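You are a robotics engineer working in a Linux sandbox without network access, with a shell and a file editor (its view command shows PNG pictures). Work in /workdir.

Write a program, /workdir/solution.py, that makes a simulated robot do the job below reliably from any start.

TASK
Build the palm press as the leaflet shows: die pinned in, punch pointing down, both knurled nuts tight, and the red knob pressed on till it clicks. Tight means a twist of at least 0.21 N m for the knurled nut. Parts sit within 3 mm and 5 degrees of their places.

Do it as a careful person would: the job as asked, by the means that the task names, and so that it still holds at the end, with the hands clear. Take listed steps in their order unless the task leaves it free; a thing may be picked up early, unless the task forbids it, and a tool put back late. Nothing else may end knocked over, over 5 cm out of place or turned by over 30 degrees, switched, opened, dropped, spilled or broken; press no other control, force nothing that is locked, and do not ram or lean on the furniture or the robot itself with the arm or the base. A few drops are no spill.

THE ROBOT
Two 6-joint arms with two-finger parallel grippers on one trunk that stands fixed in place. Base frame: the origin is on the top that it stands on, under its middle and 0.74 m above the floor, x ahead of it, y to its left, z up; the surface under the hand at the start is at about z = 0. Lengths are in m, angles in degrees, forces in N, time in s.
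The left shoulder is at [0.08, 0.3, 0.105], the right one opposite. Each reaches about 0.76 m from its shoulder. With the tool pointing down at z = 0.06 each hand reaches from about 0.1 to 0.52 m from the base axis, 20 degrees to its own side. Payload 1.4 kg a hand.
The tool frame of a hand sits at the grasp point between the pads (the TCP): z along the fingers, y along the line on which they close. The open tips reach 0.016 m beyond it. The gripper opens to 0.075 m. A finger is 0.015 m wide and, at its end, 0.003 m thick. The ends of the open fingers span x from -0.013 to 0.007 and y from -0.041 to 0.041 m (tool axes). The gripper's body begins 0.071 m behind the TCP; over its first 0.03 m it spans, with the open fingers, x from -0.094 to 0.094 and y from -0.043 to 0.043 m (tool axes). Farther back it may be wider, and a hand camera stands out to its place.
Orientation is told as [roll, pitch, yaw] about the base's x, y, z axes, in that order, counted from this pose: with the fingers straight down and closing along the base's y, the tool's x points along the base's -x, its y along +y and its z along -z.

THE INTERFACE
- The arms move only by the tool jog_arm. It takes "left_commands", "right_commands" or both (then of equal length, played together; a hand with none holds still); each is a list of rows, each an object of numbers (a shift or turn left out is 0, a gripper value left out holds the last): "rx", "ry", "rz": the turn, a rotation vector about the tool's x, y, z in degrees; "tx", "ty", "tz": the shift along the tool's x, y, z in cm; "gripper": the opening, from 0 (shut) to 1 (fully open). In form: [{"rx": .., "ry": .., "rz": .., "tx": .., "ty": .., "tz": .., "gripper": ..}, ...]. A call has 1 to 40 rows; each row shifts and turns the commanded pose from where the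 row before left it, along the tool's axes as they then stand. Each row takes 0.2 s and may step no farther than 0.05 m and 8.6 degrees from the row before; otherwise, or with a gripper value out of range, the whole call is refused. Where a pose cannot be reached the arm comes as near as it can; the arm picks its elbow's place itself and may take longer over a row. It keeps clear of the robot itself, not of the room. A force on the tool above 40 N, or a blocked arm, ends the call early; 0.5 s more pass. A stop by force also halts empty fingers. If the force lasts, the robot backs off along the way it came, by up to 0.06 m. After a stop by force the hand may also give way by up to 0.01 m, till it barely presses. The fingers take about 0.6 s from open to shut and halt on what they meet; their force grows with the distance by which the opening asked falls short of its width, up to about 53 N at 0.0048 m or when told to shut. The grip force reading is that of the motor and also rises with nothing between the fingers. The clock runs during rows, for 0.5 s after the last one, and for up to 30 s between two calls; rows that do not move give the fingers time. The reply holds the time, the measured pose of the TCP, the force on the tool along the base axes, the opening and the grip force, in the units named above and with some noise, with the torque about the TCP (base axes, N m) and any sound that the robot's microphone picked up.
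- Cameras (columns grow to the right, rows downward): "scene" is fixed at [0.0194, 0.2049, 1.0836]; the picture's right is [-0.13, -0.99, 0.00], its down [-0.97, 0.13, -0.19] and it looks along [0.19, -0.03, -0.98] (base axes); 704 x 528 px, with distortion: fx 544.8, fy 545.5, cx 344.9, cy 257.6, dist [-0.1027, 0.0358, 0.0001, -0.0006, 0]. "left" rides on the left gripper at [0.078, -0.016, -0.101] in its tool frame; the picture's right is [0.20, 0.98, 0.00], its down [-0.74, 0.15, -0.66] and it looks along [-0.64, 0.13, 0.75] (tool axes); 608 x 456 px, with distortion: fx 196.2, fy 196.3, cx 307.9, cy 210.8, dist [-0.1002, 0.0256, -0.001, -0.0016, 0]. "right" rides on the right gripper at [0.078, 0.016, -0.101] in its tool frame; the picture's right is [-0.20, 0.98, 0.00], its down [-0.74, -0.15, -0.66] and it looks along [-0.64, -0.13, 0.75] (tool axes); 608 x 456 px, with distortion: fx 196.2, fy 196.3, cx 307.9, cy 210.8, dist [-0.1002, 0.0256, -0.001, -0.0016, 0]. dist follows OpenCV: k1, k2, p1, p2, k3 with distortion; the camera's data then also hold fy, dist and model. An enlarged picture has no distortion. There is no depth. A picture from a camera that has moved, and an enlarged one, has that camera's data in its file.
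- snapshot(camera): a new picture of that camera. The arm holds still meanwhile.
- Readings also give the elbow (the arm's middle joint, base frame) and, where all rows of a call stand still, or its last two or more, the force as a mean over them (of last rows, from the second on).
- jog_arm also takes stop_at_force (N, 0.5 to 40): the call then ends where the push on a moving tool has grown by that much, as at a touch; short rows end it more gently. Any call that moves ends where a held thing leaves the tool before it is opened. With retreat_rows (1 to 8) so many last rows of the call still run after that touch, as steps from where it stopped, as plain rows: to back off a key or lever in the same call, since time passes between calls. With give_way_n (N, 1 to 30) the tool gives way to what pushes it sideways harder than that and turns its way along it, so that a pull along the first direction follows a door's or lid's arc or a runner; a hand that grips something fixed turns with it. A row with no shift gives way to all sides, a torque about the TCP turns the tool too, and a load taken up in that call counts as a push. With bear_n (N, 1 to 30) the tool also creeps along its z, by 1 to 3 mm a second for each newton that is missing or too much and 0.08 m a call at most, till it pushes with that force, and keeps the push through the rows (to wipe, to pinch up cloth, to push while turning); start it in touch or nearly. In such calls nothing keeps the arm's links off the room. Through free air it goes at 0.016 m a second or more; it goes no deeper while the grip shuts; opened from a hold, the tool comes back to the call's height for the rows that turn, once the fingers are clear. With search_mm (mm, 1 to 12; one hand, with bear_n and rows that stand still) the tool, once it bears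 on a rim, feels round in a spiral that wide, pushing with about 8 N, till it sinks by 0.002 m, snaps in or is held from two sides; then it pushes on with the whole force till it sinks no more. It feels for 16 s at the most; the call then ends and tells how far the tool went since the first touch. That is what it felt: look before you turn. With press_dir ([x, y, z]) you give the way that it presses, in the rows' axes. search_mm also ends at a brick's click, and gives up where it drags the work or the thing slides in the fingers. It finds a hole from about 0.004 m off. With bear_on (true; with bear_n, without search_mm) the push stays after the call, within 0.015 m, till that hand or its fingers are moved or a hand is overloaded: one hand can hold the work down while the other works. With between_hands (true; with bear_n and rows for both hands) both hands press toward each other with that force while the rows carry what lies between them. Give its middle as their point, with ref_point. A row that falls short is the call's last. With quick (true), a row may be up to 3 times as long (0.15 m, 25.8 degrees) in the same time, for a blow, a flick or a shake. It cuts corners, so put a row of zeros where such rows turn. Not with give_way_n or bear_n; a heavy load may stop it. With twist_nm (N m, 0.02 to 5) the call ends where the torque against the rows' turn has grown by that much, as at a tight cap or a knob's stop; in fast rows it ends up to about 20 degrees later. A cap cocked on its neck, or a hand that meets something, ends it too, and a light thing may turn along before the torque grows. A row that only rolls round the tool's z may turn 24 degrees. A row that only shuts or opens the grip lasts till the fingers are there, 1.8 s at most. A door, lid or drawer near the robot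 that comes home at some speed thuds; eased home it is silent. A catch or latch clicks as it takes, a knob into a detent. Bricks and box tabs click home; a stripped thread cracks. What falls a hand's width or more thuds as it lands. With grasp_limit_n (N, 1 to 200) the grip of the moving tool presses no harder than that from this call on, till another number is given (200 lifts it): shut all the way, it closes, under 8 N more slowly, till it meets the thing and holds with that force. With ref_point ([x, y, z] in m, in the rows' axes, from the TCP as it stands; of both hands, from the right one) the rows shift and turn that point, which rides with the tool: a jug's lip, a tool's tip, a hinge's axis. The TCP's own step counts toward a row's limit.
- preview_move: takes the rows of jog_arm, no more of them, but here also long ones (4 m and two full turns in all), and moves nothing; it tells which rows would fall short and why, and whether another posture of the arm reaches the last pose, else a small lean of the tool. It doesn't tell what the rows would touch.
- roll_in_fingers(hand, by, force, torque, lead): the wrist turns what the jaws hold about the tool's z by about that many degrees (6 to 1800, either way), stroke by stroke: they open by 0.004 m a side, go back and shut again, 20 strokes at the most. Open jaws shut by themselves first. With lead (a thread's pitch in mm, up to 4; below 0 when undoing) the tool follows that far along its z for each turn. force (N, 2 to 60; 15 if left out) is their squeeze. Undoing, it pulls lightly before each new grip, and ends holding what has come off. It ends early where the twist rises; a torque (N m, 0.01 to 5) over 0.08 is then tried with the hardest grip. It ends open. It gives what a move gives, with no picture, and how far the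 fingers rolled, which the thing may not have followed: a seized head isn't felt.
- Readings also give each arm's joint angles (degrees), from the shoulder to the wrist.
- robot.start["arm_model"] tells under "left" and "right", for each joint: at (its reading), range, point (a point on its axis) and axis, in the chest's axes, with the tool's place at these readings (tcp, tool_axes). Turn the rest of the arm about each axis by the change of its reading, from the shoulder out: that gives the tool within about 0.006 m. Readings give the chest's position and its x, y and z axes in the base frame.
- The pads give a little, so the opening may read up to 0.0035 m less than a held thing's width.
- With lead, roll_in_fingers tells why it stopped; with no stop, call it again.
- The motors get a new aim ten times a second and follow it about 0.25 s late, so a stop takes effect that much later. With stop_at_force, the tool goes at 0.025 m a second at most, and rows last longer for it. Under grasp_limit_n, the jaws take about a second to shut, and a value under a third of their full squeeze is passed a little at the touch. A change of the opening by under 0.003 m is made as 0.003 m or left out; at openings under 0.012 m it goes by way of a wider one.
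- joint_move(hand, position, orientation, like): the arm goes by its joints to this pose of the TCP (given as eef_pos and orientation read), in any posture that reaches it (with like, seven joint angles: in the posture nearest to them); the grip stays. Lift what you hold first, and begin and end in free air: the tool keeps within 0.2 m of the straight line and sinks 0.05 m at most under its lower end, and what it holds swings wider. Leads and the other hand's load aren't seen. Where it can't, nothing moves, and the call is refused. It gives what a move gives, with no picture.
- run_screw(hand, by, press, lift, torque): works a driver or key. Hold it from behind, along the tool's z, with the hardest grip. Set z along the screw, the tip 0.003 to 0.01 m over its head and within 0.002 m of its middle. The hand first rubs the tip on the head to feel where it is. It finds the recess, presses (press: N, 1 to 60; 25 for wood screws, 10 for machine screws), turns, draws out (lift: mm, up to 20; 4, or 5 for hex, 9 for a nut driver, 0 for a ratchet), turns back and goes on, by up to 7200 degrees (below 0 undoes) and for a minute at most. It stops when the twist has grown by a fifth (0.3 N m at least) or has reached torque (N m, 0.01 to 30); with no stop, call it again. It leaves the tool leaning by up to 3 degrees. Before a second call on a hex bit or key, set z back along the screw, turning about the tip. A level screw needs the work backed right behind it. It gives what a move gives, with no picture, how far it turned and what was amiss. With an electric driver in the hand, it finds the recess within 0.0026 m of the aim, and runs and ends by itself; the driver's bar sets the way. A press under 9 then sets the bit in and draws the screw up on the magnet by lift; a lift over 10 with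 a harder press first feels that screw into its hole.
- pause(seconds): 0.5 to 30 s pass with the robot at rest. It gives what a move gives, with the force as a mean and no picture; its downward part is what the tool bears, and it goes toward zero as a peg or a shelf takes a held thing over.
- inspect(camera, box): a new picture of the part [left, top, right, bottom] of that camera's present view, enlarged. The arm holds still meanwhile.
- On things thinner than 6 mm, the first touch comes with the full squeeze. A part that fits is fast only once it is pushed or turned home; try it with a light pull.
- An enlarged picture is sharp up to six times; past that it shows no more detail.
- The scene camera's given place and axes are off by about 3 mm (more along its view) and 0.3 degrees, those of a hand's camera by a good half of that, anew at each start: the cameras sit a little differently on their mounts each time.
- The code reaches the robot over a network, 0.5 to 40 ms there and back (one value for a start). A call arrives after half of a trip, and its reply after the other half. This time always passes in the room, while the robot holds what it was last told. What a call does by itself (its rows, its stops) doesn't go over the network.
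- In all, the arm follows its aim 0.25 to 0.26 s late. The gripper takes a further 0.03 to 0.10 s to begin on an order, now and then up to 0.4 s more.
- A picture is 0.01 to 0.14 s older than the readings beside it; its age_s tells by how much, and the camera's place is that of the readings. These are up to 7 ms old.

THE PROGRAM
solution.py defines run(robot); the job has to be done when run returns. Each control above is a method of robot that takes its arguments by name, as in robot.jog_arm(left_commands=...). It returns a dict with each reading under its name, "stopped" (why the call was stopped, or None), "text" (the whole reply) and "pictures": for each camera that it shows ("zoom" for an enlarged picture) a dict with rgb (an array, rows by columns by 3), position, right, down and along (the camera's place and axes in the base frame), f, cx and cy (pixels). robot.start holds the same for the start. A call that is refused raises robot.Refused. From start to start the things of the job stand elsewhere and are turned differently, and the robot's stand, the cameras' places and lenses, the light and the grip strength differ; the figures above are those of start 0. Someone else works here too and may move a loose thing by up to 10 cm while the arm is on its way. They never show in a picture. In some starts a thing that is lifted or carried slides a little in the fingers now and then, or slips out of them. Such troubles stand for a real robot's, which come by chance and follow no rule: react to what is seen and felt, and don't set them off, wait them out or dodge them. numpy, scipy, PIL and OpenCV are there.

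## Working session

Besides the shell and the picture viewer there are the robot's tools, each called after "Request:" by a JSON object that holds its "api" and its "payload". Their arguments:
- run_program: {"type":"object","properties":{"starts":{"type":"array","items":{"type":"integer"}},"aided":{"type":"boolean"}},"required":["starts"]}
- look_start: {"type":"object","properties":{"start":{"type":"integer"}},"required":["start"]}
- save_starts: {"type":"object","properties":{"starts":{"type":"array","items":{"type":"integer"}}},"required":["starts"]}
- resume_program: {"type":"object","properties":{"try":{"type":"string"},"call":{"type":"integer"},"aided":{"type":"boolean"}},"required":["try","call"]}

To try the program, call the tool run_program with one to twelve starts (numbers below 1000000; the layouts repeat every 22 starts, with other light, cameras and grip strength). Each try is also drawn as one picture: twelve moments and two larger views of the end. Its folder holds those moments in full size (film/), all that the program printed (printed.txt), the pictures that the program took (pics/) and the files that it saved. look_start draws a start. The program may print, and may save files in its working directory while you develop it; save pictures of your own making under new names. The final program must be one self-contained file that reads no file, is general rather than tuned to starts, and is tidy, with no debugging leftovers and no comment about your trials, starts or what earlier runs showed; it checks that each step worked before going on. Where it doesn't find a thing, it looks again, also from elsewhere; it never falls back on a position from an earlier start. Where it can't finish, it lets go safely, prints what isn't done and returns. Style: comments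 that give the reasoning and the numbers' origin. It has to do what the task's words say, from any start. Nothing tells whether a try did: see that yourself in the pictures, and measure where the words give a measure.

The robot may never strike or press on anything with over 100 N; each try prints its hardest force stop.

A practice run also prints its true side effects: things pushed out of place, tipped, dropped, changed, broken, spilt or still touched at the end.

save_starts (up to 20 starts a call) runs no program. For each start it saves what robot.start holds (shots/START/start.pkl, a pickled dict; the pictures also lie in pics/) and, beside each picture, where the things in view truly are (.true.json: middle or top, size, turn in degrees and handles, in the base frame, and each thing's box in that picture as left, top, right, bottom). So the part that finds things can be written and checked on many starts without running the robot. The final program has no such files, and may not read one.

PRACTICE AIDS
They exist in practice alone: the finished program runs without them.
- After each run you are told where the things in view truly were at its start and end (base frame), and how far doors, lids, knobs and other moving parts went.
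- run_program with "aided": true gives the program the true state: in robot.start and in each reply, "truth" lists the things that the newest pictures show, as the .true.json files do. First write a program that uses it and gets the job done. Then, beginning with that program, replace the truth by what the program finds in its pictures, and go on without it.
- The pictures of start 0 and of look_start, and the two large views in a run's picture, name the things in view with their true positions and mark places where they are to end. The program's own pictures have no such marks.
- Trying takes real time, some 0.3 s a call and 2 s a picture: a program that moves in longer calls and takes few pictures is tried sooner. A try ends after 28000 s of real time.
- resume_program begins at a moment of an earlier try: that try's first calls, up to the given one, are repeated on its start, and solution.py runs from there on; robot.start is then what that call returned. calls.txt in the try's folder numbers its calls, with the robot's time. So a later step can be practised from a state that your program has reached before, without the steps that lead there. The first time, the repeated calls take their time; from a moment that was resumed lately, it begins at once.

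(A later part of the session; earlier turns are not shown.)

```bash
cd /workdir/dev; cat src/45_hand.py src/50_table.py src/60_survey.py
```

```text
# ---------------------------------------------------------------- the hand's shape (tool frame)
# From the robot's description, with the wedge of the fingers measured in pictures of the hand.

TIP_DEPTH = 16 * MM


def finger(sign):
    """One finger, in two convex pieces, with its pad in the plane y = 0."""
    def piece(*profile):
        return Wedge([(x, sign * y, z) for x, z in profile
                      for y in (0, np.interp(z, (-48, 0, 16), (26, 8, 3)))])
    return [piece((7, 16), (-7, 16), (-46, -30), (-62, -48), (-62, -64), (7, -64), (7, -48)),
            piece((-46, -30), (-96, -52), (-96, -64), (-46, -64), (-46, -48))]


FINGERS = {sign: finger(sign) for sign in (1, -1)}
FINGER_SKIN = {sign: surface_points(pieces) for sign, pieces in FINGERS.items()}
HAND_BODY = [Box((-96, 8), (-43, 43), (-88, -64)), Box((-96, -70), (-15, 15), (-110, -88)),
             Cylinder(58, (-140, -88), at=(-44, 0))]


def camera_mount(side):
    y = -16 * MIRROR[side]
    return [Box((63, 96), (y - 14, y + 14), (-122, -88)),
            Wedge([(x, middle + dy, z + dz) for x, middle, z in ((-15, 0, -120), (78, y, -110))
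                   for dy in (-5, 5) for dz in (-5, 5)])]


BODY_SKIN = {side: surface_points(HAND_BODY + camera_mount(side), 7 * MM) for side in MIRROR}
LINK_RADIUS = 0.045


def hand_skin(side, gap):
    return np.vstack([FINGER_SKIN[sign] + [0, sign * gap / 2, 0] for sign in FINGERS]
                     + [BODY_SKIN[side]])


def link_points(joints):
    """Centres of the balls that stand for the upper arm, the forearm and the wrist."""
    share = np.linspace(0, 1, 7)[:, None]
    return np.concatenate([joints[:, k, None] + share * (joints[:, k + 1] - joints[:, k])[:, None]
                           for k in range(3)], axis=1)


# ---------------------------------------------------------------- cameras and arms

class Camera:
    def __init__(self, robot, name):
        self.robot, self.name = robot, name
        self.lens = Picture(robot.start["pictures"][name])
        self.grey = table_colour(self.lens)

    def place(self, picture):
        """Give the picture the best known pose of the camera."""
        picture.grey = self.grey
        return picture

    def view(self):
        """The camera's whole field as it is now, without taking a picture."""
        return self.place(self.lens)

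    def snapshot(self):
        return self.place(Picture(self.robot.snapshot(camera=self.name)["pictures"][self.name]))

    def enlarge(self, low, high):
        """The part of the field between two pixels, but enlarged no more than the sharp six times."""
        size = self.lens.size
        half = np.minimum(np.maximum((high - low) / 2, size / 12), size / 2)
        middle = np.clip((low + high) / 2, half, size - half)
        box = [int(v) for v in np.r_[middle - half, middle + half]]
        return self.place(Picture(self.robot.inspect(camera=self.name, box=box)["pictures"]["zoom"]))

    def look(self, points, border=8):
        """An enlarged picture of these points and `border` pixels round them."""
        pixels = np.clip(self.view().project(points), 0, self.lens.size)
        return self.enlarge(pixels.min(0) - border, pixels.max(0) + border)


class Arm(Camera):
    """One arm with its hand and camera. Poses here are true poses, not readings."""

    def __init__(self, robot, side):
        super().__init__(robot, side)
        self.side, self.gap, self.held, self.grip = side, FULL_GAP, None, None
        self.take_readings(robot.start)
        self.command = read_pose(robot.start, side)
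        self.error = ArmError(side, inv(self.command) @ self.lens.read)
        self.fix = np.eye(4)    # what the last picture showed beyond self.error, good near here
        # Friction: a joint moves only once its command leads it by bias +- slack. These are
        # first guesses; both are learnt from each free move.
        self.bias, self.slack = np.zeros(6), np.array([0.3, 0.55, 0.45, 0.6, 0.45, 0.4]) * DEG

    def take_readings(self, reply):
        self.reply = reply
        self.q = inverse(self.side, read_pose(reply, self.side))[0]
        self.opening = reply[self.side + "_finger_gap"]

    @property
    def pose(self):
        return self.fix @ self.error.tool(self.q)[0]

    @property
    def lead(self):
        return inverse(self.side, self.command)[0] - self.q

    @property
    def push(self):
        """How far below the hand it is commanded, less its sag; the arm gives about 0.85 N a mm."""
        unloaded = forward(self.side, self.q + self.bias)[0][0]
        return unloaded[2, 3] - self.command[2, 3]

    def joints(self, T):
        return self.error.joints(inv(self.fix) @ T)

    def place(self, picture):
        tool = self.pose
        picture.T, picture.grey = tool @ self.error.seat(), self.grey
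        picture.hiders = [(HAND_BODY, tool)] + [
            (pieces, tool @ shift(y=sign * (self.opening / 2 - MM))) for sign, pieces in FINGERS.items()]
        return picture

    def send(self, aims, gaps=None, **options):
        """Command these joint angles, one row each. Returns why the robot stopped, if it did."""
        rows, now = [], self.command
        for k, T in enumerate(forward(self.side, aims)[0]):
            step = inv(now) @ T
            pieces = int(max(norm(step[:3, 3]) / 0.048, norm(turn_of(step[:3, :3])) / (8.4 * DEG))) + 1
            for piece in range(pieces):
                goal = nudged(now, between(now, T) / (pieces - piece))
                step, now = inv(now) @ goal, goal
                numbers = np.r_[step[:3, 3] * 100, turn_of(step[:3, :3]) / DEG]
                row = dict(zip(("tx", "ty", "tz", "rx", "ry", "rz"), map(float, numbers)))
                if gaps is not None:
                    self.gap = float(np.clip(gaps[k], 0, FULL_GAP))
                    row["gripper"] = self.gap / FULL_GAP
                rows.append((row, goal))
        for first in range(0, len(rows), 40):
            batch = rows[first:first + 40]
            self.take_readings(self.robot.jog_arm(
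                **{self.side + "_commands": [row for row, _ in batch]}, **options))
            self.command = batch[-1][1]
            why = self.reply["stopped"] or ("out of reach" if "out of reach" in self.reply["text"] else None)
            if why:
                self.command = read_pose(self.reply, self.side)
                return why
        return None

    def with_lead(self, path, free=True):
        """Commands that take the joints along `path` in spite of their friction."""
        q, lead, aims = self.q, self.lead, []
        for goal in path:
            way = np.where(np.abs(goal - q) > 0.04 * DEG, goal - q, 0)
            sense, beyond = np.sign(way), (lead - self.bias) * np.sign(way)
            # A joint that already pushes the right way keeps its lead, so that errors add up
            # till it moves. One that turns back takes up most of its slack, but not all.
            pushing = (beyond > 0.6 * self.slack) & ((np.abs(way) < 1.5 * DEG) | (not free))
            taken_up = np.where(np.abs(way) < 0.5 * DEG, 0.6, 0.85) * self.slack
            lead = np.where((sense == 0) | pushing, lead, self.bias + sense * taken_up)
            q = q + way
            aims.append(q + lead)
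        return np.array(aims)

    def follow(self, path, gaps=None, free=True):
        """Move through rows of joint angles; `free` says that the hand touches nothing."""
        path = np.atleast_2d(path)
        if joint_room(path).min() < 0:
            raise Trouble(f"the {self.side} arm cannot reach there")
        before = np.vstack([self.q, path])[max(0, len(path) - 3)]
        # The arm needs two still rows more than a call gives it to come fully to rest.
        rows = [*range(len(path)), -1, -1]
        why = self.send(self.with_lead(path, free)[rows], None if gaps is None else gaps[rows])
        if why:
            raise Trouble(f"the {self.side} arm stopped: {why}")
        if free:
            moved = np.abs(self.q - before) > 0.25 * DEG
            sense = np.sign(self.q - before)
            surprise = np.where(moved, self.lead - self.bias - sense * self.slack, 0)
            surprise = np.clip(surprise, -DEG, DEG)
            self.bias += 0.4 * surprise
            self.slack = np.clip(self.slack + 0.1 * sense * surprise, 0.1 * DEG, 1.5 * DEG)

    def line(self, T, step=12 * MM, gap=None, free=True):
        """Move the tool straight to T."""
        start = self.pose
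        way = between(start, T)
        n = int(max(norm(way[:3]) / step, norm(way[3:]) / (5 * DEG))) + 1
        path = self.joints([nudged(start, way * (k + 1) / n) for k in range(n)])
        self.follow(path, None if gap is None else np.full(n, gap), free)

    def settle(self, T, within, points=((0, 0, 0),), tries=8):
        """Nudge the joints till these points of the tool lie within so much of their places.

        Friction leaves each nudge about 0.6 mm off at random, but the arm stays where it stops.
        """
        for _ in range(tries):
            off = apply(self.pose, points) - apply(T, points)
            if np.linalg.norm(off * [1, 1, 0.6], axis=1).max() < within:
                return
            self.follow(self.joints(T))

    def set_gap(self, gap, speed=10 * MM):
        """Move the fingers by at most `speed` a row, with the arm still."""
        n = int(abs(gap - self.opening) / speed) + 1
        gaps = np.r_[np.linspace(self.opening, gap, n + 1)[1:], gap]
        self.send(np.tile(inverse(self.side, self.command), (n + 1, 1)), gaps)

    def reset_command(self):
        """In free air: make the robot's commanded pose known again after a stop."""
        self.command = read_pose(self.reply, self.side)
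        self.take_readings(self.robot.joint_move(
            hand=self.side, position=self.reply[self.side + "_eef_pos"],
            orientation=self.reply[self.side + "_orientation"],
            like=self.reply[self.side + "_joint angles"]))


# ---------------------------------------------------------------- keeping clear of things

ROOMY = 30 * MM     # clearances are told up to this much
# The camera mast leans back from its foot at the origin; each arm stands on a foot of its own.
FIXTURES = [Thing(Kind("mast foot", [Cylinder(110, (0, 45)), Cylinder(75, (0, 130))]), np.eye(4)),
            Thing(Kind("mast", [Cylinder(60, (0, 700))]), pose(ry(-15 * DEG), (0, 0, 0.08)))]
LIFTED = np.array([-12, 75, 82, 90]) * DEG      # joints 2 to 5: hand drawn in, 0.3 m high
ARM_FOOT = Kind("arm foot", [Cylinder(90, (0, 140))])
ARM_LINK = Kind("arm link", [Cylinder(2 * LINK_RADIUS / MM, (-30, 290))])


def link_things(joints):
    """The upper arm and the forearm as things to keep clear of."""
    ways = (joints[1:3] - joints[:2]) / np.linalg.norm(joints[1:3] - joints[:2], axis=1)[:, None]
    return [Thing(ARM_LINK, pose(Rotation.align_vectors([way], [UP])[0].as_matrix(), start))
            for way, start in zip(ways, joints)]


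def nearest(points, things, cap=ROOMY):
    """For each row of points (rows by points by 3), the least distance to any of the things."""
    least = np.full(len(points), cap)
    low, high = points.min(1) - cap, points.max(1) + cap
    for thing in things:
        corners = thing.corners
        rows = np.flatnonzero(((low < corners.max(0)) & (high > corners.min(0))).all(1))
        if len(rows):
            row, column = np.nonzero(((points[rows] > corners.min(0) - cap)
                                      & (points[rows] < corners.max(0) + cap)).all(2))
            if len(row):
                np.minimum.at(least, rows[row], thing.distance(points[rows[row], column]))
    return least


def carried(tools, points):
    """Points of the tool's frame, for each of the tool poses."""
    return points @ tools[:, :3, :3].transpose(0, 2, 1) + tools[:, None, :3, 3]


class Table:
    """What is known to stand on the table, and both arms."""

    def __init__(self, robot):
        self.arms = [Arm(robot, side) for side in MIRROR]
        self.scene = Camera(robot, "scene")
        self.things, self.base = [], None

    def standing(self, *but):
        """The things that no hand holds."""
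        return [thing for thing in self.things
                if thing not in but and all(thing is not arm.held for arm in self.arms)]

    def clearance(self, arm, q, gap, things, load=None, floor=True):
        """For rows of joint angles: how far the arm, and a load (tool-frame points), keep clear."""
        q = np.atleast_2d(q)
        tools, joints = arm.fix @ arm.error.tool(q), forward(arm.side, q)[1]
        skin = hand_skin(arm.side, gap)
        points = carried(tools, skin if load is None else np.vstack([skin, load]))
        feet = {a: Thing(ARM_FOOT, pose(at=(ARM_BASE[a.side] + a.error.terms[10:13]) * [1, 1, 0]))
                for a in self.arms}
        other = next(a for a in self.arms if a is not arm)
        around = things + FIXTURES + [feet[other]] + link_things(forward(other.side, other.q)[1][0])
        least = nearest(points, around + [feet[arm]])
        if floor:
            least = np.minimum(least, points[..., 2].min(1))
        links = link_points(joints) + arm.error.terms[10:13]
        least = np.minimum(least, nearest(links, around, ROOMY + LINK_RADIUS) - LINK_RADIUS)
        # The hand against its own upper arm.
        upper = links[:, :7, None] - points[:, None, ::8]
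        return np.minimum(least, np.linalg.norm(upper, axis=3).min((1, 2)) - LINK_RADIUS)

    def route(self, arm, goal, gap):
        """Rows of joint angles from here to `goal` that keep 20 mm clear, less only at the ends."""
        things = self.standing()
        load = None if arm.held is None else apply(arm.grip, arm.held.kind.skin)
        ends = self.clearance(arm, [arm.q, goal], gap, things, load)
        # Detours go toward the lifted posture, and at random if that is not enough.
        lifted = [np.r_[q[0], LIFTED, q[5]] for q in (arm.q, goal)]
        random = np.random.default_rng(0)
        for attempt in range(150):
            share = (0, 0.15, 0.3, 0.5, 0.75, 1)[attempt] if attempt < 6 else random.uniform(0, 1, (2, 6))
            stops = np.array([arm.q, goal]) + share * (np.array(lifted) - [arm.q, goal])
            if attempt >= 6:
                stops += random.normal(0, 10 * DEG * min(attempt / 40, 2), (2, 6))
            if attempt and joint_room(stops).min() < 3 * DEG:
                continue
            path = rows_through(arm.side, np.vstack([arm.q, stops, goal]))
            places = forward(arm.side, np.vstack([arm.q, path]))[0][:, :3, 3]
            gone = np.cumsum(np.linalg.norm(np.diff(places, axis=0), axis=1))
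            need = np.minimum(ends[0] + 0.2 * gone, ends[1] + 0.2 * (gone[-1] - gone)) - 3 * MM
            if (self.clearance(arm, path, gap, things, load) > np.minimum(need, 20 * MM)).all():
                return path
        raise Trouble(f"no free way for the {arm.side} arm")

    def travel(self, arm, q, gap=None):
        """Take the arm to joint angles q through free air; an empty hand sets its gap on the way."""
        arm.fix = np.eye(4)
        path = self.route(arm, q, max(arm.opening, gap or 0))
        arm.follow(path, None if gap is None else np.full(len(path), gap))


def rows_through(side, stops):
    """Joint angles along straight pieces between stops: 25 mm or 7 degrees a row, eased at the ends."""
    fine = np.vstack([np.linspace(a, b, 20) for a, b in zip(stops, stops[1:])])
    T = forward(side, fine)[0]
    moves = np.linalg.norm(np.diff(T[:, :3, 3], axis=0), axis=1) / (25 * MM)
    turns = np.linalg.norm(turn_of(T[1:, :3, :3] @ T[:-1, :3, :3].transpose(0, 2, 1)), axis=1) / (7 * DEG)
    gone = np.r_[0, np.cumsum(np.maximum(moves, turns) + 1e-9)]
    n = int(gone[-1]) + 3
    pace = np.cumsum(np.minimum(np.minimum(np.arange(n) + 1, n - np.arange(n)) / 2.5, 1))
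    return np.column_stack([np.interp(pace / pace[-1] * gone[-1], gone, joint) for joint in fine.T])


# ---------------------------------------------------------------- learning the arms' errors

def sight_base(table, arm, pictures, loose=False):
    """Measure the camera's true pose against the press base, and learn from it.

    `loose` is for the first pictures, when the camera may still be several degrees off.
    """
    base, picture = table.base.T, pictures[0]
    starts = [base]
    if loose:
        clues = Clues(picture, base[:3, 3], 2.5 * MM)
        for _ in range(2):
            middle = picture.project(base[:3, 3])
            old, new = picture.rays([middle, middle + clues.match(BASE, base, 20)[1]])
            swing = turn(np.cross(old, new) / norm(old) / norm(new))
            base = pose(swing, picture.eye - swing @ picture.eye) @ base
        starts = [nudged(base, np.r_[0, 0, 0, new / norm(new) * roll * DEG]) for roll in (0, -4, 4)]
    reaches = (20, 14, 10, 8, 5, 4, 3, 2) if loose else (10, 6, 4, 3, 2)
    prior = spread(15, 15, 5, 5) if loose else spread(3, 3, 1, 1)
    seen, agreement, covariance = max((fit(BASE.solids, start, pictures, prior, reaches)
                                       for start in starts), key=lambda result: result[1])
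    if agreement < 0.55:
        return False
    camera = table.base.T @ inv(seen) @ picture.T
    # The fit's uncertainty is about the base's origin; carry it over to the camera.
    lever = np.eye(6)
    lever[:3, 3:] = np.cross(np.eye(3), picture.eye - seen[:3, 3]).T
    arm.error.learn(arm.q, camera, lever @ covariance @ lever.T)
    arm.fix = camera @ inv(arm.error.tool(arm.q)[0] @ arm.error.seat())
    arm.last = (agreement, between(picture.T, camera), picture, seen)
    return True


def calibrate(table, arm):
    """Look at the base from postures that differ in every joint."""
    toward = np.arctan2(*(table.base.T[:3, 3] - ARM_BASE[arm.side])[1::-1])
    learnt = 0
    # Heading (from the line to the base), tilt, the tool's distance from the base, its height.
    for heading, tilt, back, height in ((0, 25, 60, 230), (-45, 30, 40, 240), (-85, 15, 0, 220),
                                        (-20, 45, 100, 220), (20, 20, 130, 210), (50, 35, 40, 230),
                                        (90, 15, 30, 215), (10, 25, -10, 215)):
        heading = toward + heading * DEG
        at = table.base.T[:3, 3] + rz(heading) @ [-back * MM, 0, height * MM]
        # The wrist bends only so far: lean the hand outward till the arm reaches the pose.
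        poses = [nudged(hand(at, heading, tilt * DEG), np.r_[0, 0, 0, rz(toward) @ [0, -lean * DEG, 0]])
                 for lean in range(0, 40, 5)]
        q = arm.error.joints(poses)
        q = q[joint_room(q) > 4 * DEG][:1]
        if len(q) and table.clearance(arm, q, FULL_GAP, table.standing())[0] > 25 * MM:
            table.travel(arm, q[0])
            picture = arm.look(table.base.corners, 25 if learnt < 3 else 10)
            learnt += sight_base(table, arm, [picture], loose=learnt < 3)
            yield
    if learnt < 4:
        raise Trouble(f"the {arm.side} hand's camera does not make out the press base")
```

```bash
cd /workdir/dev; cat src/70_handling.py
```

```text
# ---------------------------------------------------------------- choosing a grip

SPARE_GAP = 14 * MM     # the fingers open this much wider than the part to go round it
LET_GO = 5 * MM         # and this much to let go of it in the press


class Grip:
    """The tool's pose in a part's frame, and the width that the fingers close on."""

    def __init__(self, T, width, tilt, key):
        self.T, self.width, self.tilt, self.key = T, width, tilt, key


def grips_on(kind, T, tilts):
    """Ways to take a part that lies at T: pads level, fingers down or leaning along the pads."""
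    for number, (point, axis, width, below) in enumerate(kind.grips):
        pinch = apply(T, point)
        turns = np.arange(0, 360, 15) if kind.round else (0, 180)
        for angle in turns:
            closing = T[:3, :3] @ (rz(angle * DEG) @ axis if kind.round else axis * np.cos(angle * DEG))
            if abs(closing[2]) > (0.1 if kind.round else 0.35):
                continue
            for tilt in np.array(tilts) * DEG:
                rot = hand(pinch, np.arctan2(-closing[0], closing[1]), tilt)[:3, :3]
                rot = turn(np.cross(rot[:, 1], closing)) @ rot
                # The lowest corner of the 14 mm wide tips stays 2.5 mm over the table.
                drop = min(below, pinch[2] - 2.5 * MM) - 7 * MM * abs(np.sin(tilt))
                depth = np.clip(TIP_DEPTH - drop / np.cos(tilt), 0, 14 * MM)
                grip = inv(T) @ pose(rot, pinch - depth * rot[:, 2])
                # Grips that differ only by a turn of a round part serve alike at the other end.
                key = (number, *np.round(grip[2] * [20, 20, 20, 500]), 0 if kind.round else angle)
                yield Grip(grip, width, tilt, key)


class Seat:
    """A part's place in the press: its pose T there, and how it gets there.

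    entries: heights over T at which it meets something that it has to slip over or into, the
    first one first; marks: the points of the part that meet it; slides: it may be let go on the
    way down, once the post comes near the palm.
    """

    def __init__(self, table, kind, x, y, z, entries, marks=((0, 0, 0),), slides=False, hover=12):
        self.kind, self.T = kind, table.base.T @ shift(x * MM, y * MM, z * MM)
        self.entries, self.marks, self.slides = np.array(entries) * MM, np.array(marks) * MM, slides
        self.hover = self.entries[0] + hover * MM

    def poses(self):
        turns = [spin(angle * DEG) for angle in range(0, 360, 15)] if self.kind.round else [np.eye(4)]
        return [self.T @ turned @ alike for turned in turns for alike in self.kind.alike]


def comfort(q):
    """0 to 1: room to the joints' ends, and distance from the wrist's singular sideways posture."""
    room = np.minimum(joint_room(q), 75 * DEG - np.abs(np.nan_to_num(q[..., 4]) - np.pi / 2)).min(-1)
    return np.where(room > 1.5 * DEG, np.minimum(room / (8 * DEG), 1), 0)


def joints_above(arm, tools, heights):
    """Joint angles for each tool pose raised by each of the heights."""
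    raised_tools = np.repeat(np.array(tools)[:, None], len(heights), axis=1)
    raised_tools[..., 2, 3] += heights
    return arm.error.joints(raised_tools).reshape(len(tools), len(heights), 6)


def lift_of(thing):
    """How far to go straight up with a part: clear of its neighbours, the rod also of its block."""
    return 45 * MM


def pick_merit(table, arm, thing, T, grip, q):
    """0 to 1 for a pick with joint angles q (from the grip up); 0 where the hand has no room."""
    gap = min(grip.width + SPARE_GAP, FULL_GAP)
    room = table.clearance(arm, q, gap, table.standing(thing), floor=False).min()
    skin = apply(grip.T, hand_skin(arm.side, gap))
    itself = Thing(thing.kind, np.eye(4)).distance(skin).min()
    room = min(room, apply(T @ grip.T, BODY_SKIN[arm.side])[:, 2].min())
    clear = min(room, itself) > 3 * MM and apply(T, skin)[:, 2].min() > 1.5 * MM
    return min(room / (15 * MM), 1) if clear else 0


def plan_seating(table, arm, seat, grip, thing):
    """The best of the seat's equal poses for this grip: (merit, pose, height to let go at)."""
    poses = [T for T in seat.poses() if (T @ grip.T)[2, 2] < 0.1]
    if not poses:
        return 0, None, None
    heights = np.linspace(0, seat.hover, int(seat.hover / (6 * MM)) + 2)
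    q = joints_above(arm, [T @ grip.T for T in poses], heights[[0, -1]])
    # The nearer arm is the stiffer and the more exact one.
    merits = (comfort(q) * (1 - 0.3 * np.abs(np.nan_to_num(q[:, 0, 5])) / np.pi)
              * (1.25 - norm(seat.T[:2, 3] - ARM_BASE[arm.side][:2])))
    best = 0, None, None
    for k in np.argsort(-merits)[:8]:
        if merits[k] <= best[0]:
            break
        path = joints_above(arm, [poses[k] @ grip.T], heights)[0]
        room = table.clearance(arm, np.nan_to_num(path), grip.width + LET_GO, table.standing(thing))
        lowest = 0
        if seat.slides:
            lowest = 1 + max(np.flatnonzero(room < 5 * MM), default=-1)
            if lowest >= len(heights) or heights[lowest] > 60 * MM:
                continue
        least = room[lowest:].min()
        merit = merits[k] * np.interp(least, (-1 * MM, 0, 5 * MM), (0, 0.5, 1)) * (1 - 3 * heights[lowest])
        if merit > best[0]:
            best = merit, poses[k], heights[lowest]
    return best


def reachable_grips(table, thing, T, tilts):
    """(merit, arm, grip, joint path) for each grip on the part at T that an arm reaches; best first."""
    options, grips = [], list(grips_on(thing.kind, T, tilts))
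    for arm in table.arms if grips else ():
        q = joints_above(arm, [T @ grip.T for grip in grips], np.linspace(0, lift_of(thing), 4))
        for grip, path, ease in zip(grips, q, comfort(q)):
            if ease > 0:
                # Grips near 15 degrees give the camera its best view of the part in the fingers.
                liking = (1 - 0.25 * abs(grip.tilt - 15 * DEG)) * (1 - 0.1 * abs(path[0, 5]) / np.pi)
                options.append((ease * liking, arm, grip, path))
    return sorted(options, key=lambda option: -option[0])


class Plan:
    """Which arm takes a part by which grip, the pose it goes to, and how far over it it is let go."""

    def __init__(self, merit=0.0, arm=None, grip=None, goal=None, release=0.0):
        self.merit, self.arm, self.grip, self.goal, self.release = merit, arm, grip, goal, release


def plan_direct(table, thing, T, seat, seatings):
    """The best way from pose T on the table straight to the seat; `seatings` saves work between calls."""
    best = Plan()
    for merit, arm, grip, path in reachable_grips(table, thing, T, (20, 10, 30, 0, 40, -10)):
        if merit <= best.merit:
            break
        if (arm, grip.key) not in seatings:
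            seatings[arm, grip.key] = grip, plan_seating(table, arm, seat, grip, thing)
        like, (seating, goal, release) = seatings[arm, grip.key]
        if merit * seating > best.merit:
            merit *= seating * pick_merit(table, arm, thing, T, grip, path)
            if merit > best.merit:
                best = Plan(merit, arm, grip, goal @ like.T @ inv(grip.T), release)
    return best


def free_spots(table, thing):
    """Places on the table with room for the part and a hand, well apart, the roomiest first."""
    spots = np.mgrid[0.14:0.43:0.02, -0.5:0.51:0.02, 0.01:0.02].reshape(3, -1).T
    room = nearest(spots[:, None], table.standing(thing) + FIXTURES, 0.2) - thing.kind.radius
    out = np.min([np.linalg.norm(spots[:, :2] - foot[:2], axis=1) for foot in ARM_BASE.values()], axis=0)
    merit = np.minimum(room, 0.06) - 0.3 * np.abs(out - 0.28) - 0.03 * np.abs(spots[:, 1])
    chosen = []
    for k in np.argsort(-merit):
        if room[k] > 10 * MM and all(norm(spots[k] - other) > 0.06 for other in chosen):
            chosen.append(spots[k])
    return chosen[:12]


def ways_to_set_down(kind, T, grip):
    """Resting poses over the origin that a turn about the closing axis brings the part into."""
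    closing = grip.T[:3, 1]
    for rest, alike in itertools.product(kind.rests, kind.alike):
        ups = [(rest @ alike)[2, :3]]
        if kind.round:
            ups = [np.cross(closing, UP) * side * norm(ups[0][:2]) + ups[0][2] * UP for side in (1, -1)]
        for up in ups:
            if abs(up @ closing) < 0.1:
                rot = Rotation.align_vectors([UP], [T[:3, :3] @ up])[0].as_matrix() @ T[:3, :3]
                yield kind.resting(rot)


def plan_relay(table, thing, seat, seatings):
    """A place and pose on the table from which the part can be seated, or else stands more upright."""
    kind, spots, best, tried = thing.kind, free_spots(table, thing), Plan(), {}

    def tipped(T):
        return min(lean_of(T @ alike) for alike in kind.alike)

    for merit, arm, grip, path in reachable_grips(table, thing, thing.T, range(-50, 51, 10)):
        if merit <= best.merit or len(tried) > 40:
            break
        merit *= pick_merit(table, arm, thing, thing.T, grip, path)
        poses = [shift(*spot[:2]) @ spin(yaw * DEG) @ rest
                 for rest in ways_to_set_down(kind, thing.T, grip)
                 if tipped(rest) < max(tipped(thing.T) - 45 * DEG, 5 * DEG) and (rest @ grip.T)[2, 2] < -0.5
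                 for spot in spots for yaw in range(0, 360, 30)]
        if merit <= best.merit or not poses:
            continue
        q = joints_above(arm, [T @ grip.T for T in poses], np.linspace(0, lift_of(thing), 4))
        merits = merit * comfort(q) * np.linspace(1, 0.9, len(q))
        for k in np.argsort(-merits):
            if merits[k] <= best.merit or len(tried) > 40:
                break
            value = merits[k] * pick_merit(table, arm, thing, poses[k], grip, q[k])
            if value > best.merit:
                name = tuple(np.round(poses[k][:3].ravel(), 2))
                if name not in tried:
                    tried[name] = plan_direct(table, thing, poses[k], seat, seatings).merit
                value *= max(min(tried[name] / 0.5, 1), 0.1 * (tipped(thing.T) > 45 * DEG))
                if value > best.merit:
                    best = Plan(value, arm, grip, poses[k])
                if value > 0.7 * merit:
                    break
    return best


# ---------------------------------------------------------------- picking up

def others_in_view(table, picture, thing):
    near = [t for t in table.standing(thing) if norm(t.middle - thing.middle) < 0.1 + t.kind.radius]
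    picture.hiders = picture.hiders + [(t.kind.solids, t.T) for t in near]
    return picture


def measure_lying(table, arm, thing, covariance, slide):
    """Measure a part from the hand that is about to take it; returns the new covariance."""
    kind = thing.kind
    picture = others_in_view(table, arm.look(thing.corners, 6 + slide / MM), thing)
    merit, T = Clues(picture, thing.middle, kind.radius / 25).slide(kind, thing.T, slide)
    T, agreement, covariance = fit(kind.solids, T, [picture], covariance, (10, 7, 5, 3, 3, 2), kind.middle)
    note("lying", picture, kind, T, merit=merit, ag=agreement, moved=between(thing.T, T))
    if merit < 0.3 or agreement < 0.3:
        raise Trouble(f"the {kind.name} is not where it was seen")
    thing.T = T
    return covariance


def measure_held(table, arm):
    """Measure how the part sits in the fingers."""
    thing, tool = arm.held, arm.pose
    thing.T = tool @ arm.grip
    picture = arm.look(thing.corners, 8)
    T, agreement, _ = fit(thing.kind.solids, thing.T, [picture], spread(1.5, 1.0, 1.5, 1.5),
                          (14, 10, 7, 5, 3, 3, 2), thing.kind.middle)
    note("held", picture, thing.kind, T, ag=agreement, moved=between(thing.T, T),
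         grip=apply(inv(tool) @ T, thing.kind.middle))
    thing.T, arm.grip = T, inv(tool) @ T


def pick(table, arm, thing, grip):
    gap = min(grip.width + SPARE_GAP, FULL_GAP)
    lift = lift_of(thing)
    table.travel(arm, arm.error.joints(raised(thing.T @ grip.T, lift))[0], gap)
    covariance = measure_lying(table, arm, thing, spread(5, 2, 0.7, 4), 15 * MM)
    arm.line(raised(thing.T @ grip.T, 20 * MM))
    measure_lying(table, arm, thing, covariance + spread(1, 0.5, 0.3, 0.3), 3 * MM)
    arm.line(raised(thing.T @ grip.T, 2 * MM), 6 * MM)
    arm.settle(thing.T @ grip.T, 0.8 * MM)
    before = arm.pose
    arm.set_gap(grip.width + 3 * MM)
    arm.set_gap(grip.width - 8 * MM, 3 * MM)
    note("shut", gap=arm.opening, force=arm.reply[arm.side + "_grip_force"], aim=between(thing.T @ grip.T, before),
         pulled=between(before, arm.pose))
    if not -5 * MM < arm.opening - grip.width < 2 * MM:
        raise Trouble(f"the fingers closed to {arm.opening / MM:.0f} mm on the {thing.kind.name}")
    arm.held, arm.grip = thing, inv(arm.pose) @ thing.T
    measure_held(table, arm)
    arm.line(raised(arm.pose, lift), 6 * MM)


# ---------------------------------------------------------------- seating

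def sight_press(table, arm):
    """Correct the hand's pose by pictures of the base and of the studs."""
    pictures = [arm.look(table.base.corners)]
    studs = apply(table.base.T, np.array([(*at, z) for at in POSTS for z in (POST_TOP, STUD_TOP)]) * MM)
    stud = min((studs[:2], studs[2:]), key=lambda ends: norm(ends[1] - arm.pose[:3, 3]))
    if arm.view().shows(stud).any():
        pictures.append(arm.look(stud, 12))
    if arm.held:
        arm.held.T = arm.pose @ arm.grip
    for picture in pictures:
        picture.hiders = picture.hiders + [(t.kind.solids, t.T) for t in table.things
                                           if t.built or t is arm.held]
    found = sight_base(table, arm, pictures)
    for picture in pictures:
        note("press", picture, BASE, arm.last[3], found=found, ag=arm.last[0], moved=arm.last[1])


def lower(arm, seat, goal, height, step):
    """Go down the line over `goal` to this height; False if the part is held up on the way."""
    while True:
        now = (arm.pose @ arm.grip)[2, 3] - goal[2, 3]
        if now < height + 1.5 * MM:
            return True
        aim = max(height, now - step)
        arm.line(raised(goal, aim) @ inv(arm.grip), 3 * MM, free=False)
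        off = between(raised(goal, aim), arm.pose @ arm.grip)
        note("lower", aim=aim, off=off, force=arm.reply[arm.side + "_contact_force"])
        if off[2] > 0.7 * (now - aim) and arm.push > 6 * MM:
            return False


def seat_part(table, arm, seat, goal, release):
    thing = arm.held
    table.travel(arm, arm.error.joints(raised(goal, seat.hover) @ inv(arm.grip))[0])
    if seat.hover > seat.entries[0] + 20 * MM:
        measure_held(table, arm)
        sight_press(table, arm)
        arm.settle(raised(goal, seat.hover) @ inv(arm.grip), 1 * MM)
        arm.line(raised(goal, seat.entries[0] + 8 * MM) @ inv(arm.grip), 5 * MM)
    for attempt in range(4):
        measure_held(table, arm)
        sight_press(table, arm)
        start = raised(goal, seat.entries[0] + 2.5 * MM) @ inv(arm.grip)
        arm.line(start, 4 * MM)
        arm.settle(start, 0.5 * MM, apply(arm.grip, seat.marks))
        note("start", off=between(raised(goal, seat.entries[0] + 2.5 * MM), arm.pose @ arm.grip))
        if all(lower(arm, seat, goal, max(release, entry + 2 * MM), 15 * MM)
               and lower(arm, seat, goal, max(release, entry - 6 * MM), 4 * MM) for entry in seat.entries
               ) and lower(arm, seat, goal, release, 15 * MM):
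            return
        measure_held(table, arm)
        arm.line(raised(goal, seat.entries[0] + 5 * MM) @ inv(arm.grip), 6 * MM, free=False)
    raise Trouble(f"the {thing.kind.name} does not go in")


def let_go(table, arm, goal, height):
    thing = arm.held
    arm.send(arm.joints(arm.pose) + arm.bias)
    arm.set_gap(arm.opening + LET_GO + 2 * MM, 4 * MM)
    arm.held, thing.T, thing.built = None, goal, True
    arm.line(raised(arm.pose, height), 10 * MM, free=False)


def set_down(table, arm, goal):
    """Stand the held part on the table at about this pose, and measure where it stands."""
    thing = arm.held
    table.travel(arm, arm.error.joints(raised(goal, lift_of(thing)) @ inv(arm.grip))[0])
    measure_held(table, arm)
    above = raised(goal, 7 * MM) @ inv(arm.grip)
    arm.line(above, 6 * MM)
    arm.settle(above, 1 * MM)
    # The table's height is known to a few millimetres here, so feel for it.
    lower(arm, None, goal, -8 * MM, 3 * MM)
    let_go(table, arm, arm.pose @ arm.grip, lift_of(thing))
    thing.built = False
```

```bash
cd /workdir/dev; cat aid.py t_seq.py build.py mont.py; ls ../runs/014_start0 ../runs/014_start0/n | head -120
```

```text
# ---- development helpers
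import pickle,time,json,os,sys,traceback
np.set_printoptions(precision=2,suppress=True,linewidth=220)
NAMES={'brass die':DIE,'red die pin':PIN,'brass collar':COLLAR,'yellow press spring':SPRING,'white spacer':SPACER,'ram plate':RAM,'green crosshead':CROSSHEAD,'knurled nut':NUT,'push rod':ROD,'red palm knob':KNOB,'pin block':BLOCK,'wooden rest':REST,'leaflet':LEAFLET,'press base':BASE}
def from_truth(t):
    k=NAMES.get(t['name'])
    if k is None:
        k=SPOOL if 'spool' in t['name'] else ROLL if 'roll' in t['name'] or 'webbing' in t['name'] else None
        if k is None: return None
    yaw=t['yaw']*DEG+(0 if k in(BLOCK,REST) else np.pi/2);c=np.array(t['centre'])
    if k is LEAFLET: return Thing(k,shift(c[0],c[1])@spin(yaw)@shift(-.029)@k.rests[0])
    return Thing(k,pose(rz(yaw),c-rz(yaw)@k.middle))
def true_things(reply): return [x for x in map(from_truth,reply['truth']) if x]
def drawn(pic,items,scale=1):
    im=cv2.resize(pic.rgb[...,::-1],None,fx=scale,fy=scale,interpolation=cv2.INTER_CUBIC)
    for solids,T in items:
        for u in outline(solids,T,pic,3)[1]: cv2.circle(im,tuple(np.round(((u+.5)*scale-.5)*16).astype(int)),8,(255,0,255),-1,cv2.LINE_AA,4)
    return im
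def mm(d): return np.r_[d[:3]*1000,d[3:]/DEG]
class Rec:
    """records all calls (without pixels: those are in pics/)"""
    def __init__(s,robot):
        s.robot=robot;s.start=robot.start;s.Refused=robot.Refused;s.f=open('rec.pkl','wb');s.n=0;s.dump('start',{},robot.start)
    def dump(s,name,kw,r):
        r=dict(r)
        if 'pictures' in r: r['pictures']={c:{k:v for k,v in p.items() if k!='rgb'} for c,p in r['pictures'].items()}
        pickle.dump((s.n,name,kw,r),s.f);s.f.flush()
    def __getattr__(s,name):
        def call(**kw):
            s.n+=1;r=getattr(s.robot,name)(**kw);s.dump(name,kw,r);return r
        return call
def load_rec(folder):
    f=open(folder+'/rec.pkl','rb');out=[]
    while True:
        try: out.append(pickle.load(f))
        except EOFError: break
    files=sorted((x for x in os.listdir(folder+'/pics') if x.endswith('.png') and not x.startswith('000_')),key=lambda x:int(x.split('_')[0]));k=0
    for n,name,kw,r in out:
        for c,p in (r.get('pictures') or {}).items():
            if n==0: p['file']=f'{folder}/pics/000_{c}.png'
            elif k<len(files): p['file']=f'{folder}/pics/{files[k]}';k+=1
    return out
def with_pixels(folder,e):
    r=dict(e[3])
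    if r.get('pictures'): r['pictures']={c:dict(p,rgb=cv2.imread(p['file'])[...,::-1].copy()) for c,p in r['pictures'].items()}
    return r
class Replay:
    class Refused(Exception): pass
    class End(BaseException): pass
    def __init__(s,folder,until=None):
        s.folder=folder;s.log=load_rec(folder);s.start=with_pixels(folder,s.log[0]);s.n=0;s.until=until
    def __getattr__(s,name):
        def call(**kw):
            s.n+=1
            if s.n>=len(s.log) or s.n==s.until or s.log[s.n][1]!=name: raise Replay.End(s.n)
            return with_pixels(s.folder,s.log[s.n])
        return call

NOTE=dict(n=0,robot=None,save=True)
def note(what,picture=None,kind=None,T=None,**kw):
    def f(v):
        if isinstance(v,np.ndarray): return str(mm(v) if v.shape==(6,) else v*1000)
        if isinstance(v,(float,np.floating)): return '%.1fmm'%(v*1000) if abs(v)<.2 and v!=0 else '%.2f'%v
        return str(v)
    n=NOTE['robot'].n if NOTE['robot'] else 0
    if picture is not None and NOTE['save']:
        NOTE['n']+=1;os.makedirs('n',exist_ok=True);im=drawn(picture,[(kind.solids,T)] if kind else [])
        cv2.imwrite('n/%03d_%s.jpg'%(NOTE['n'],what),im[::-1,::-1] if picture.rgb.shape[1]<700 else im);what+='#%d'%NOTE['n']
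    print(n,what,kind.name if kind else '',*(k+'='+f(v) for k,v in kw.items()),flush=True)
def seats(tb):
    P=POSTS;S=[Seat(tb,DIE,12,0,24,[5.5],[(-18,0,0),(18,0,0)],hover=85),Seat(tb,PIN,PIN_X,0,12.6,[17,11.4],hover=75)]
    S+=[Seat(tb,COLLAR,*p,24,[124,103],slides=True) for p in P]+[Seat(tb,SPRING,*p,44,[104,83],slides=True) for p in P]
    S+=[Seat(tb,RAM,12,0,68,[64,43],[(0,58,16),(0,-58,16)])]
    S+=[Seat(tb,SPACER,*p,98,[50,29],slides=True) for p in P]+[Seat(tb,CROSSHEAD,12,0,127,[21],[(0,58,0),(0,-58,0)])]
    return S
def setup(robot):
    tb=Table(robot);tb.things=true_things(robot.start);tb.base=next(t for t in tb.things if t.kind is BASE);tb.base.T[2,3]=0
    tb.things+=[Thing(LEAFLET,shift(.53,.16)@LEAFLET.rests[0]),Thing(BLOCK,shift(.24,-.104)@spin(-77*DEG)),Thing(SPOOL,shift(.6,.42))]
    for a in tb.arms: tb.travel(a,np.r_[-40*DEG,LIFTED,0])
    for a in tb.arms:
        for k,_ in enumerate(calibrate(tb,a)): note('cal',ag=a.last[0],off=a.last[1])
        x=a.error.terms;print('joints',x[:6]/DEG,'sag',x[6:10]/DEG,'foot',x[10:13]/MM,x[13:15]/DEG,'seat',mm(x[15:]))
        tb.travel(a,np.r_[-40*DEG,LIFTED,0])
    return tb
def choose(tb,seat):
    t0=time.time();cache={}
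    loose=[t for t in tb.things if t.kind is seat.kind and not t.built]
    plan,thing=max(((plan_direct(tb,t,t.T,seat,cache),t) for t in loose),key=lambda p:p[0].merit);relay=False
    if plan.merit<.12:
        p2,t2=max(((plan_relay(tb,t,seat,cache),t) for t in loose),key=lambda p:p[0].merit)
        if p2.merit*.3>plan.merit: plan,thing,relay=p2,t2,True
    if plan.merit==0: print('NO PLAN',seat.kind.name,thing.middle);return None,thing,False
    print('=====','relay' if relay else 'seat',seat.kind.name,plan.arm.side,'merit %.2f tilt %.0f pick heading %.0f seat heading %.0f release %.0f plan %.1fs'%(plan.merit,plan.grip.tilt/DEG,heading_of(thing.T@plan.grip.T)/DEG,heading_of(plan.goal@plan.grip.T)/DEG,plan.release*1000,time.time()-t0),thing.middle,plan.goal[:2,3])
    return plan,thing,relay
def run(robot):
    robot=NOTE['robot']=Rec(robot);tb=setup(robot)
    for seat in seats(tb):
      for k in range(3):
        plan,thing,relay=choose(tb,seat)
        if plan is None: break
        arm=plan.arm
        for o in tb.arms:
            if o is not arm and o.q[0]>-30*DEG: tb.travel(o,np.r_[-40*DEG,LIFTED,0])
        pick(tb,arm,thing,plan.grip)
        if relay: set_down(tb,arm,plan.goal);continue
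        seat_part(tb,arm,seat,plan.goal,plan.release);let_go(tb,arm,plan.goal,seat.hover-plan.release+5*MM)
        p=arm.look(thing.corners,10);note('after',p,thing.kind,thing.T);break
import glob,sys
src=''.join(open(f).read() for f in sorted(glob.glob('/workdir/dev/src/*.py')))
aid=open('/workdir/dev/aid.py').read()
open('/workdir/dev/lib.py','w').write(src+'\n\n'+aid)
if len(sys.argv)>1:
    extra='' if sys.argv[1]=='final' else '\n\n'+aid+'\n\n'+open(sys.argv[1]).read()
    open('/workdir/solution.py','w').write(src.rstrip('\n')+'\n'+extra)
import cv2,numpy as np,sys
def mont(paths,out,cols=3,w=None,label=True):
    ims=[cv2.imread(p) if isinstance(p,str) else p for p in paths]
    if w: ims=[cv2.resize(im,(w,int(im.shape[0]*w/im.shape[1])),interpolation=cv2.INTER_AREA if w<im.shape[1] else cv2.INTER_CUBIC) for im in ims]
    H=max(i.shape[0] for i in ims);W=max(i.shape[1] for i in ims)
    rows=(len(ims)+cols-1)//cols
    o=np.zeros((rows*H,cols*W,3),np.uint8)
    for k,im in enumerate(ims):
        im=im.copy()
        if label and isinstance(paths[k],str): cv2.putText(im,paths[k].split('/')[-1][:-4],(4,14),0,0.5,(255,0,255),1)
        o[k//cols*H:k//cols*H+im.shape[0],k%cols*W:k%cols*W+im.shape[1]]=im
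    cv2.imwrite(out,o)
if __name__=='__main__':
    mont(sys.argv[4:],sys.argv[1],int(sys.argv[2]),int(sys.argv[3]) or None)
../runs/014_start0:
calls.txt
film
film.png
n
pics
printed.txt
rec.pkl
solution.py

../runs/014_start0/n:
001_lying.jpg
002_lying.jpg
003_held.jpg
004_held.jpg
005_lying.jpg
006_lying.jpg
007_held.jpg
008_held.jpg
009_press.jpg
010_press.jpg
011_held.jpg
012_press.jpg
013_press.jpg
014_after.jpg
015_lying.jpg
016_lying.jpg
017_held.jpg
018_held.jpg
019_press.jpg
020_press.jpg
021_held.jpg
022_press.jpg
023_press.jpg
024_after.jpg
025_lying.jpg
026_lying.jpg
027_held.jpg
028_held.jpg
029_press.jpg
030_press.jpg
031_after.jpg
032_lying.jpg
033_lying.jpg
034_held.jpg
035_held.jpg
036_press.jpg
037_press.jpg
038_held.jpg
039_held.jpg
040_press.jpg
041_press.jpg
042_after.jpg
043_lying.jpg
044_lying.jpg
045_held.jpg
046_held.jpg
047_press.jpg
048_press.jpg
049_after.jpg
050_lying.jpg
051_lying.jpg
052_held.jpg
053_held.jpg
054_press.jpg
055_press.jpg
056_after.jpg
057_lying.jpg
058_lying.jpg
059_held.jpg
060_held.jpg
061_lying.jpg
062_lying.jpg
063_held.jpg
064_held.jpg
065_press.jpg
066_press.jpg
067_held.jpg
068_held.jpg
069_press.jpg
070_press.jpg
071_held.jpg
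072_held.jpg
073_press.jpg
074_press.jpg
075_held.jpg
076_held.jpg
077_press.jpg
078_press.jpg
079_held.jpg
```

```bash
cd /workdir; n=runs/014_start0/n; python3 dev/mont.py view/a.png 3 608 $n/067_held.jpg $n/069_press.jpg $n/070_press.jpg $n/071_held.jpg $n/075_held.jpg $n/079_held.jpg
```

```text
(no output)
```

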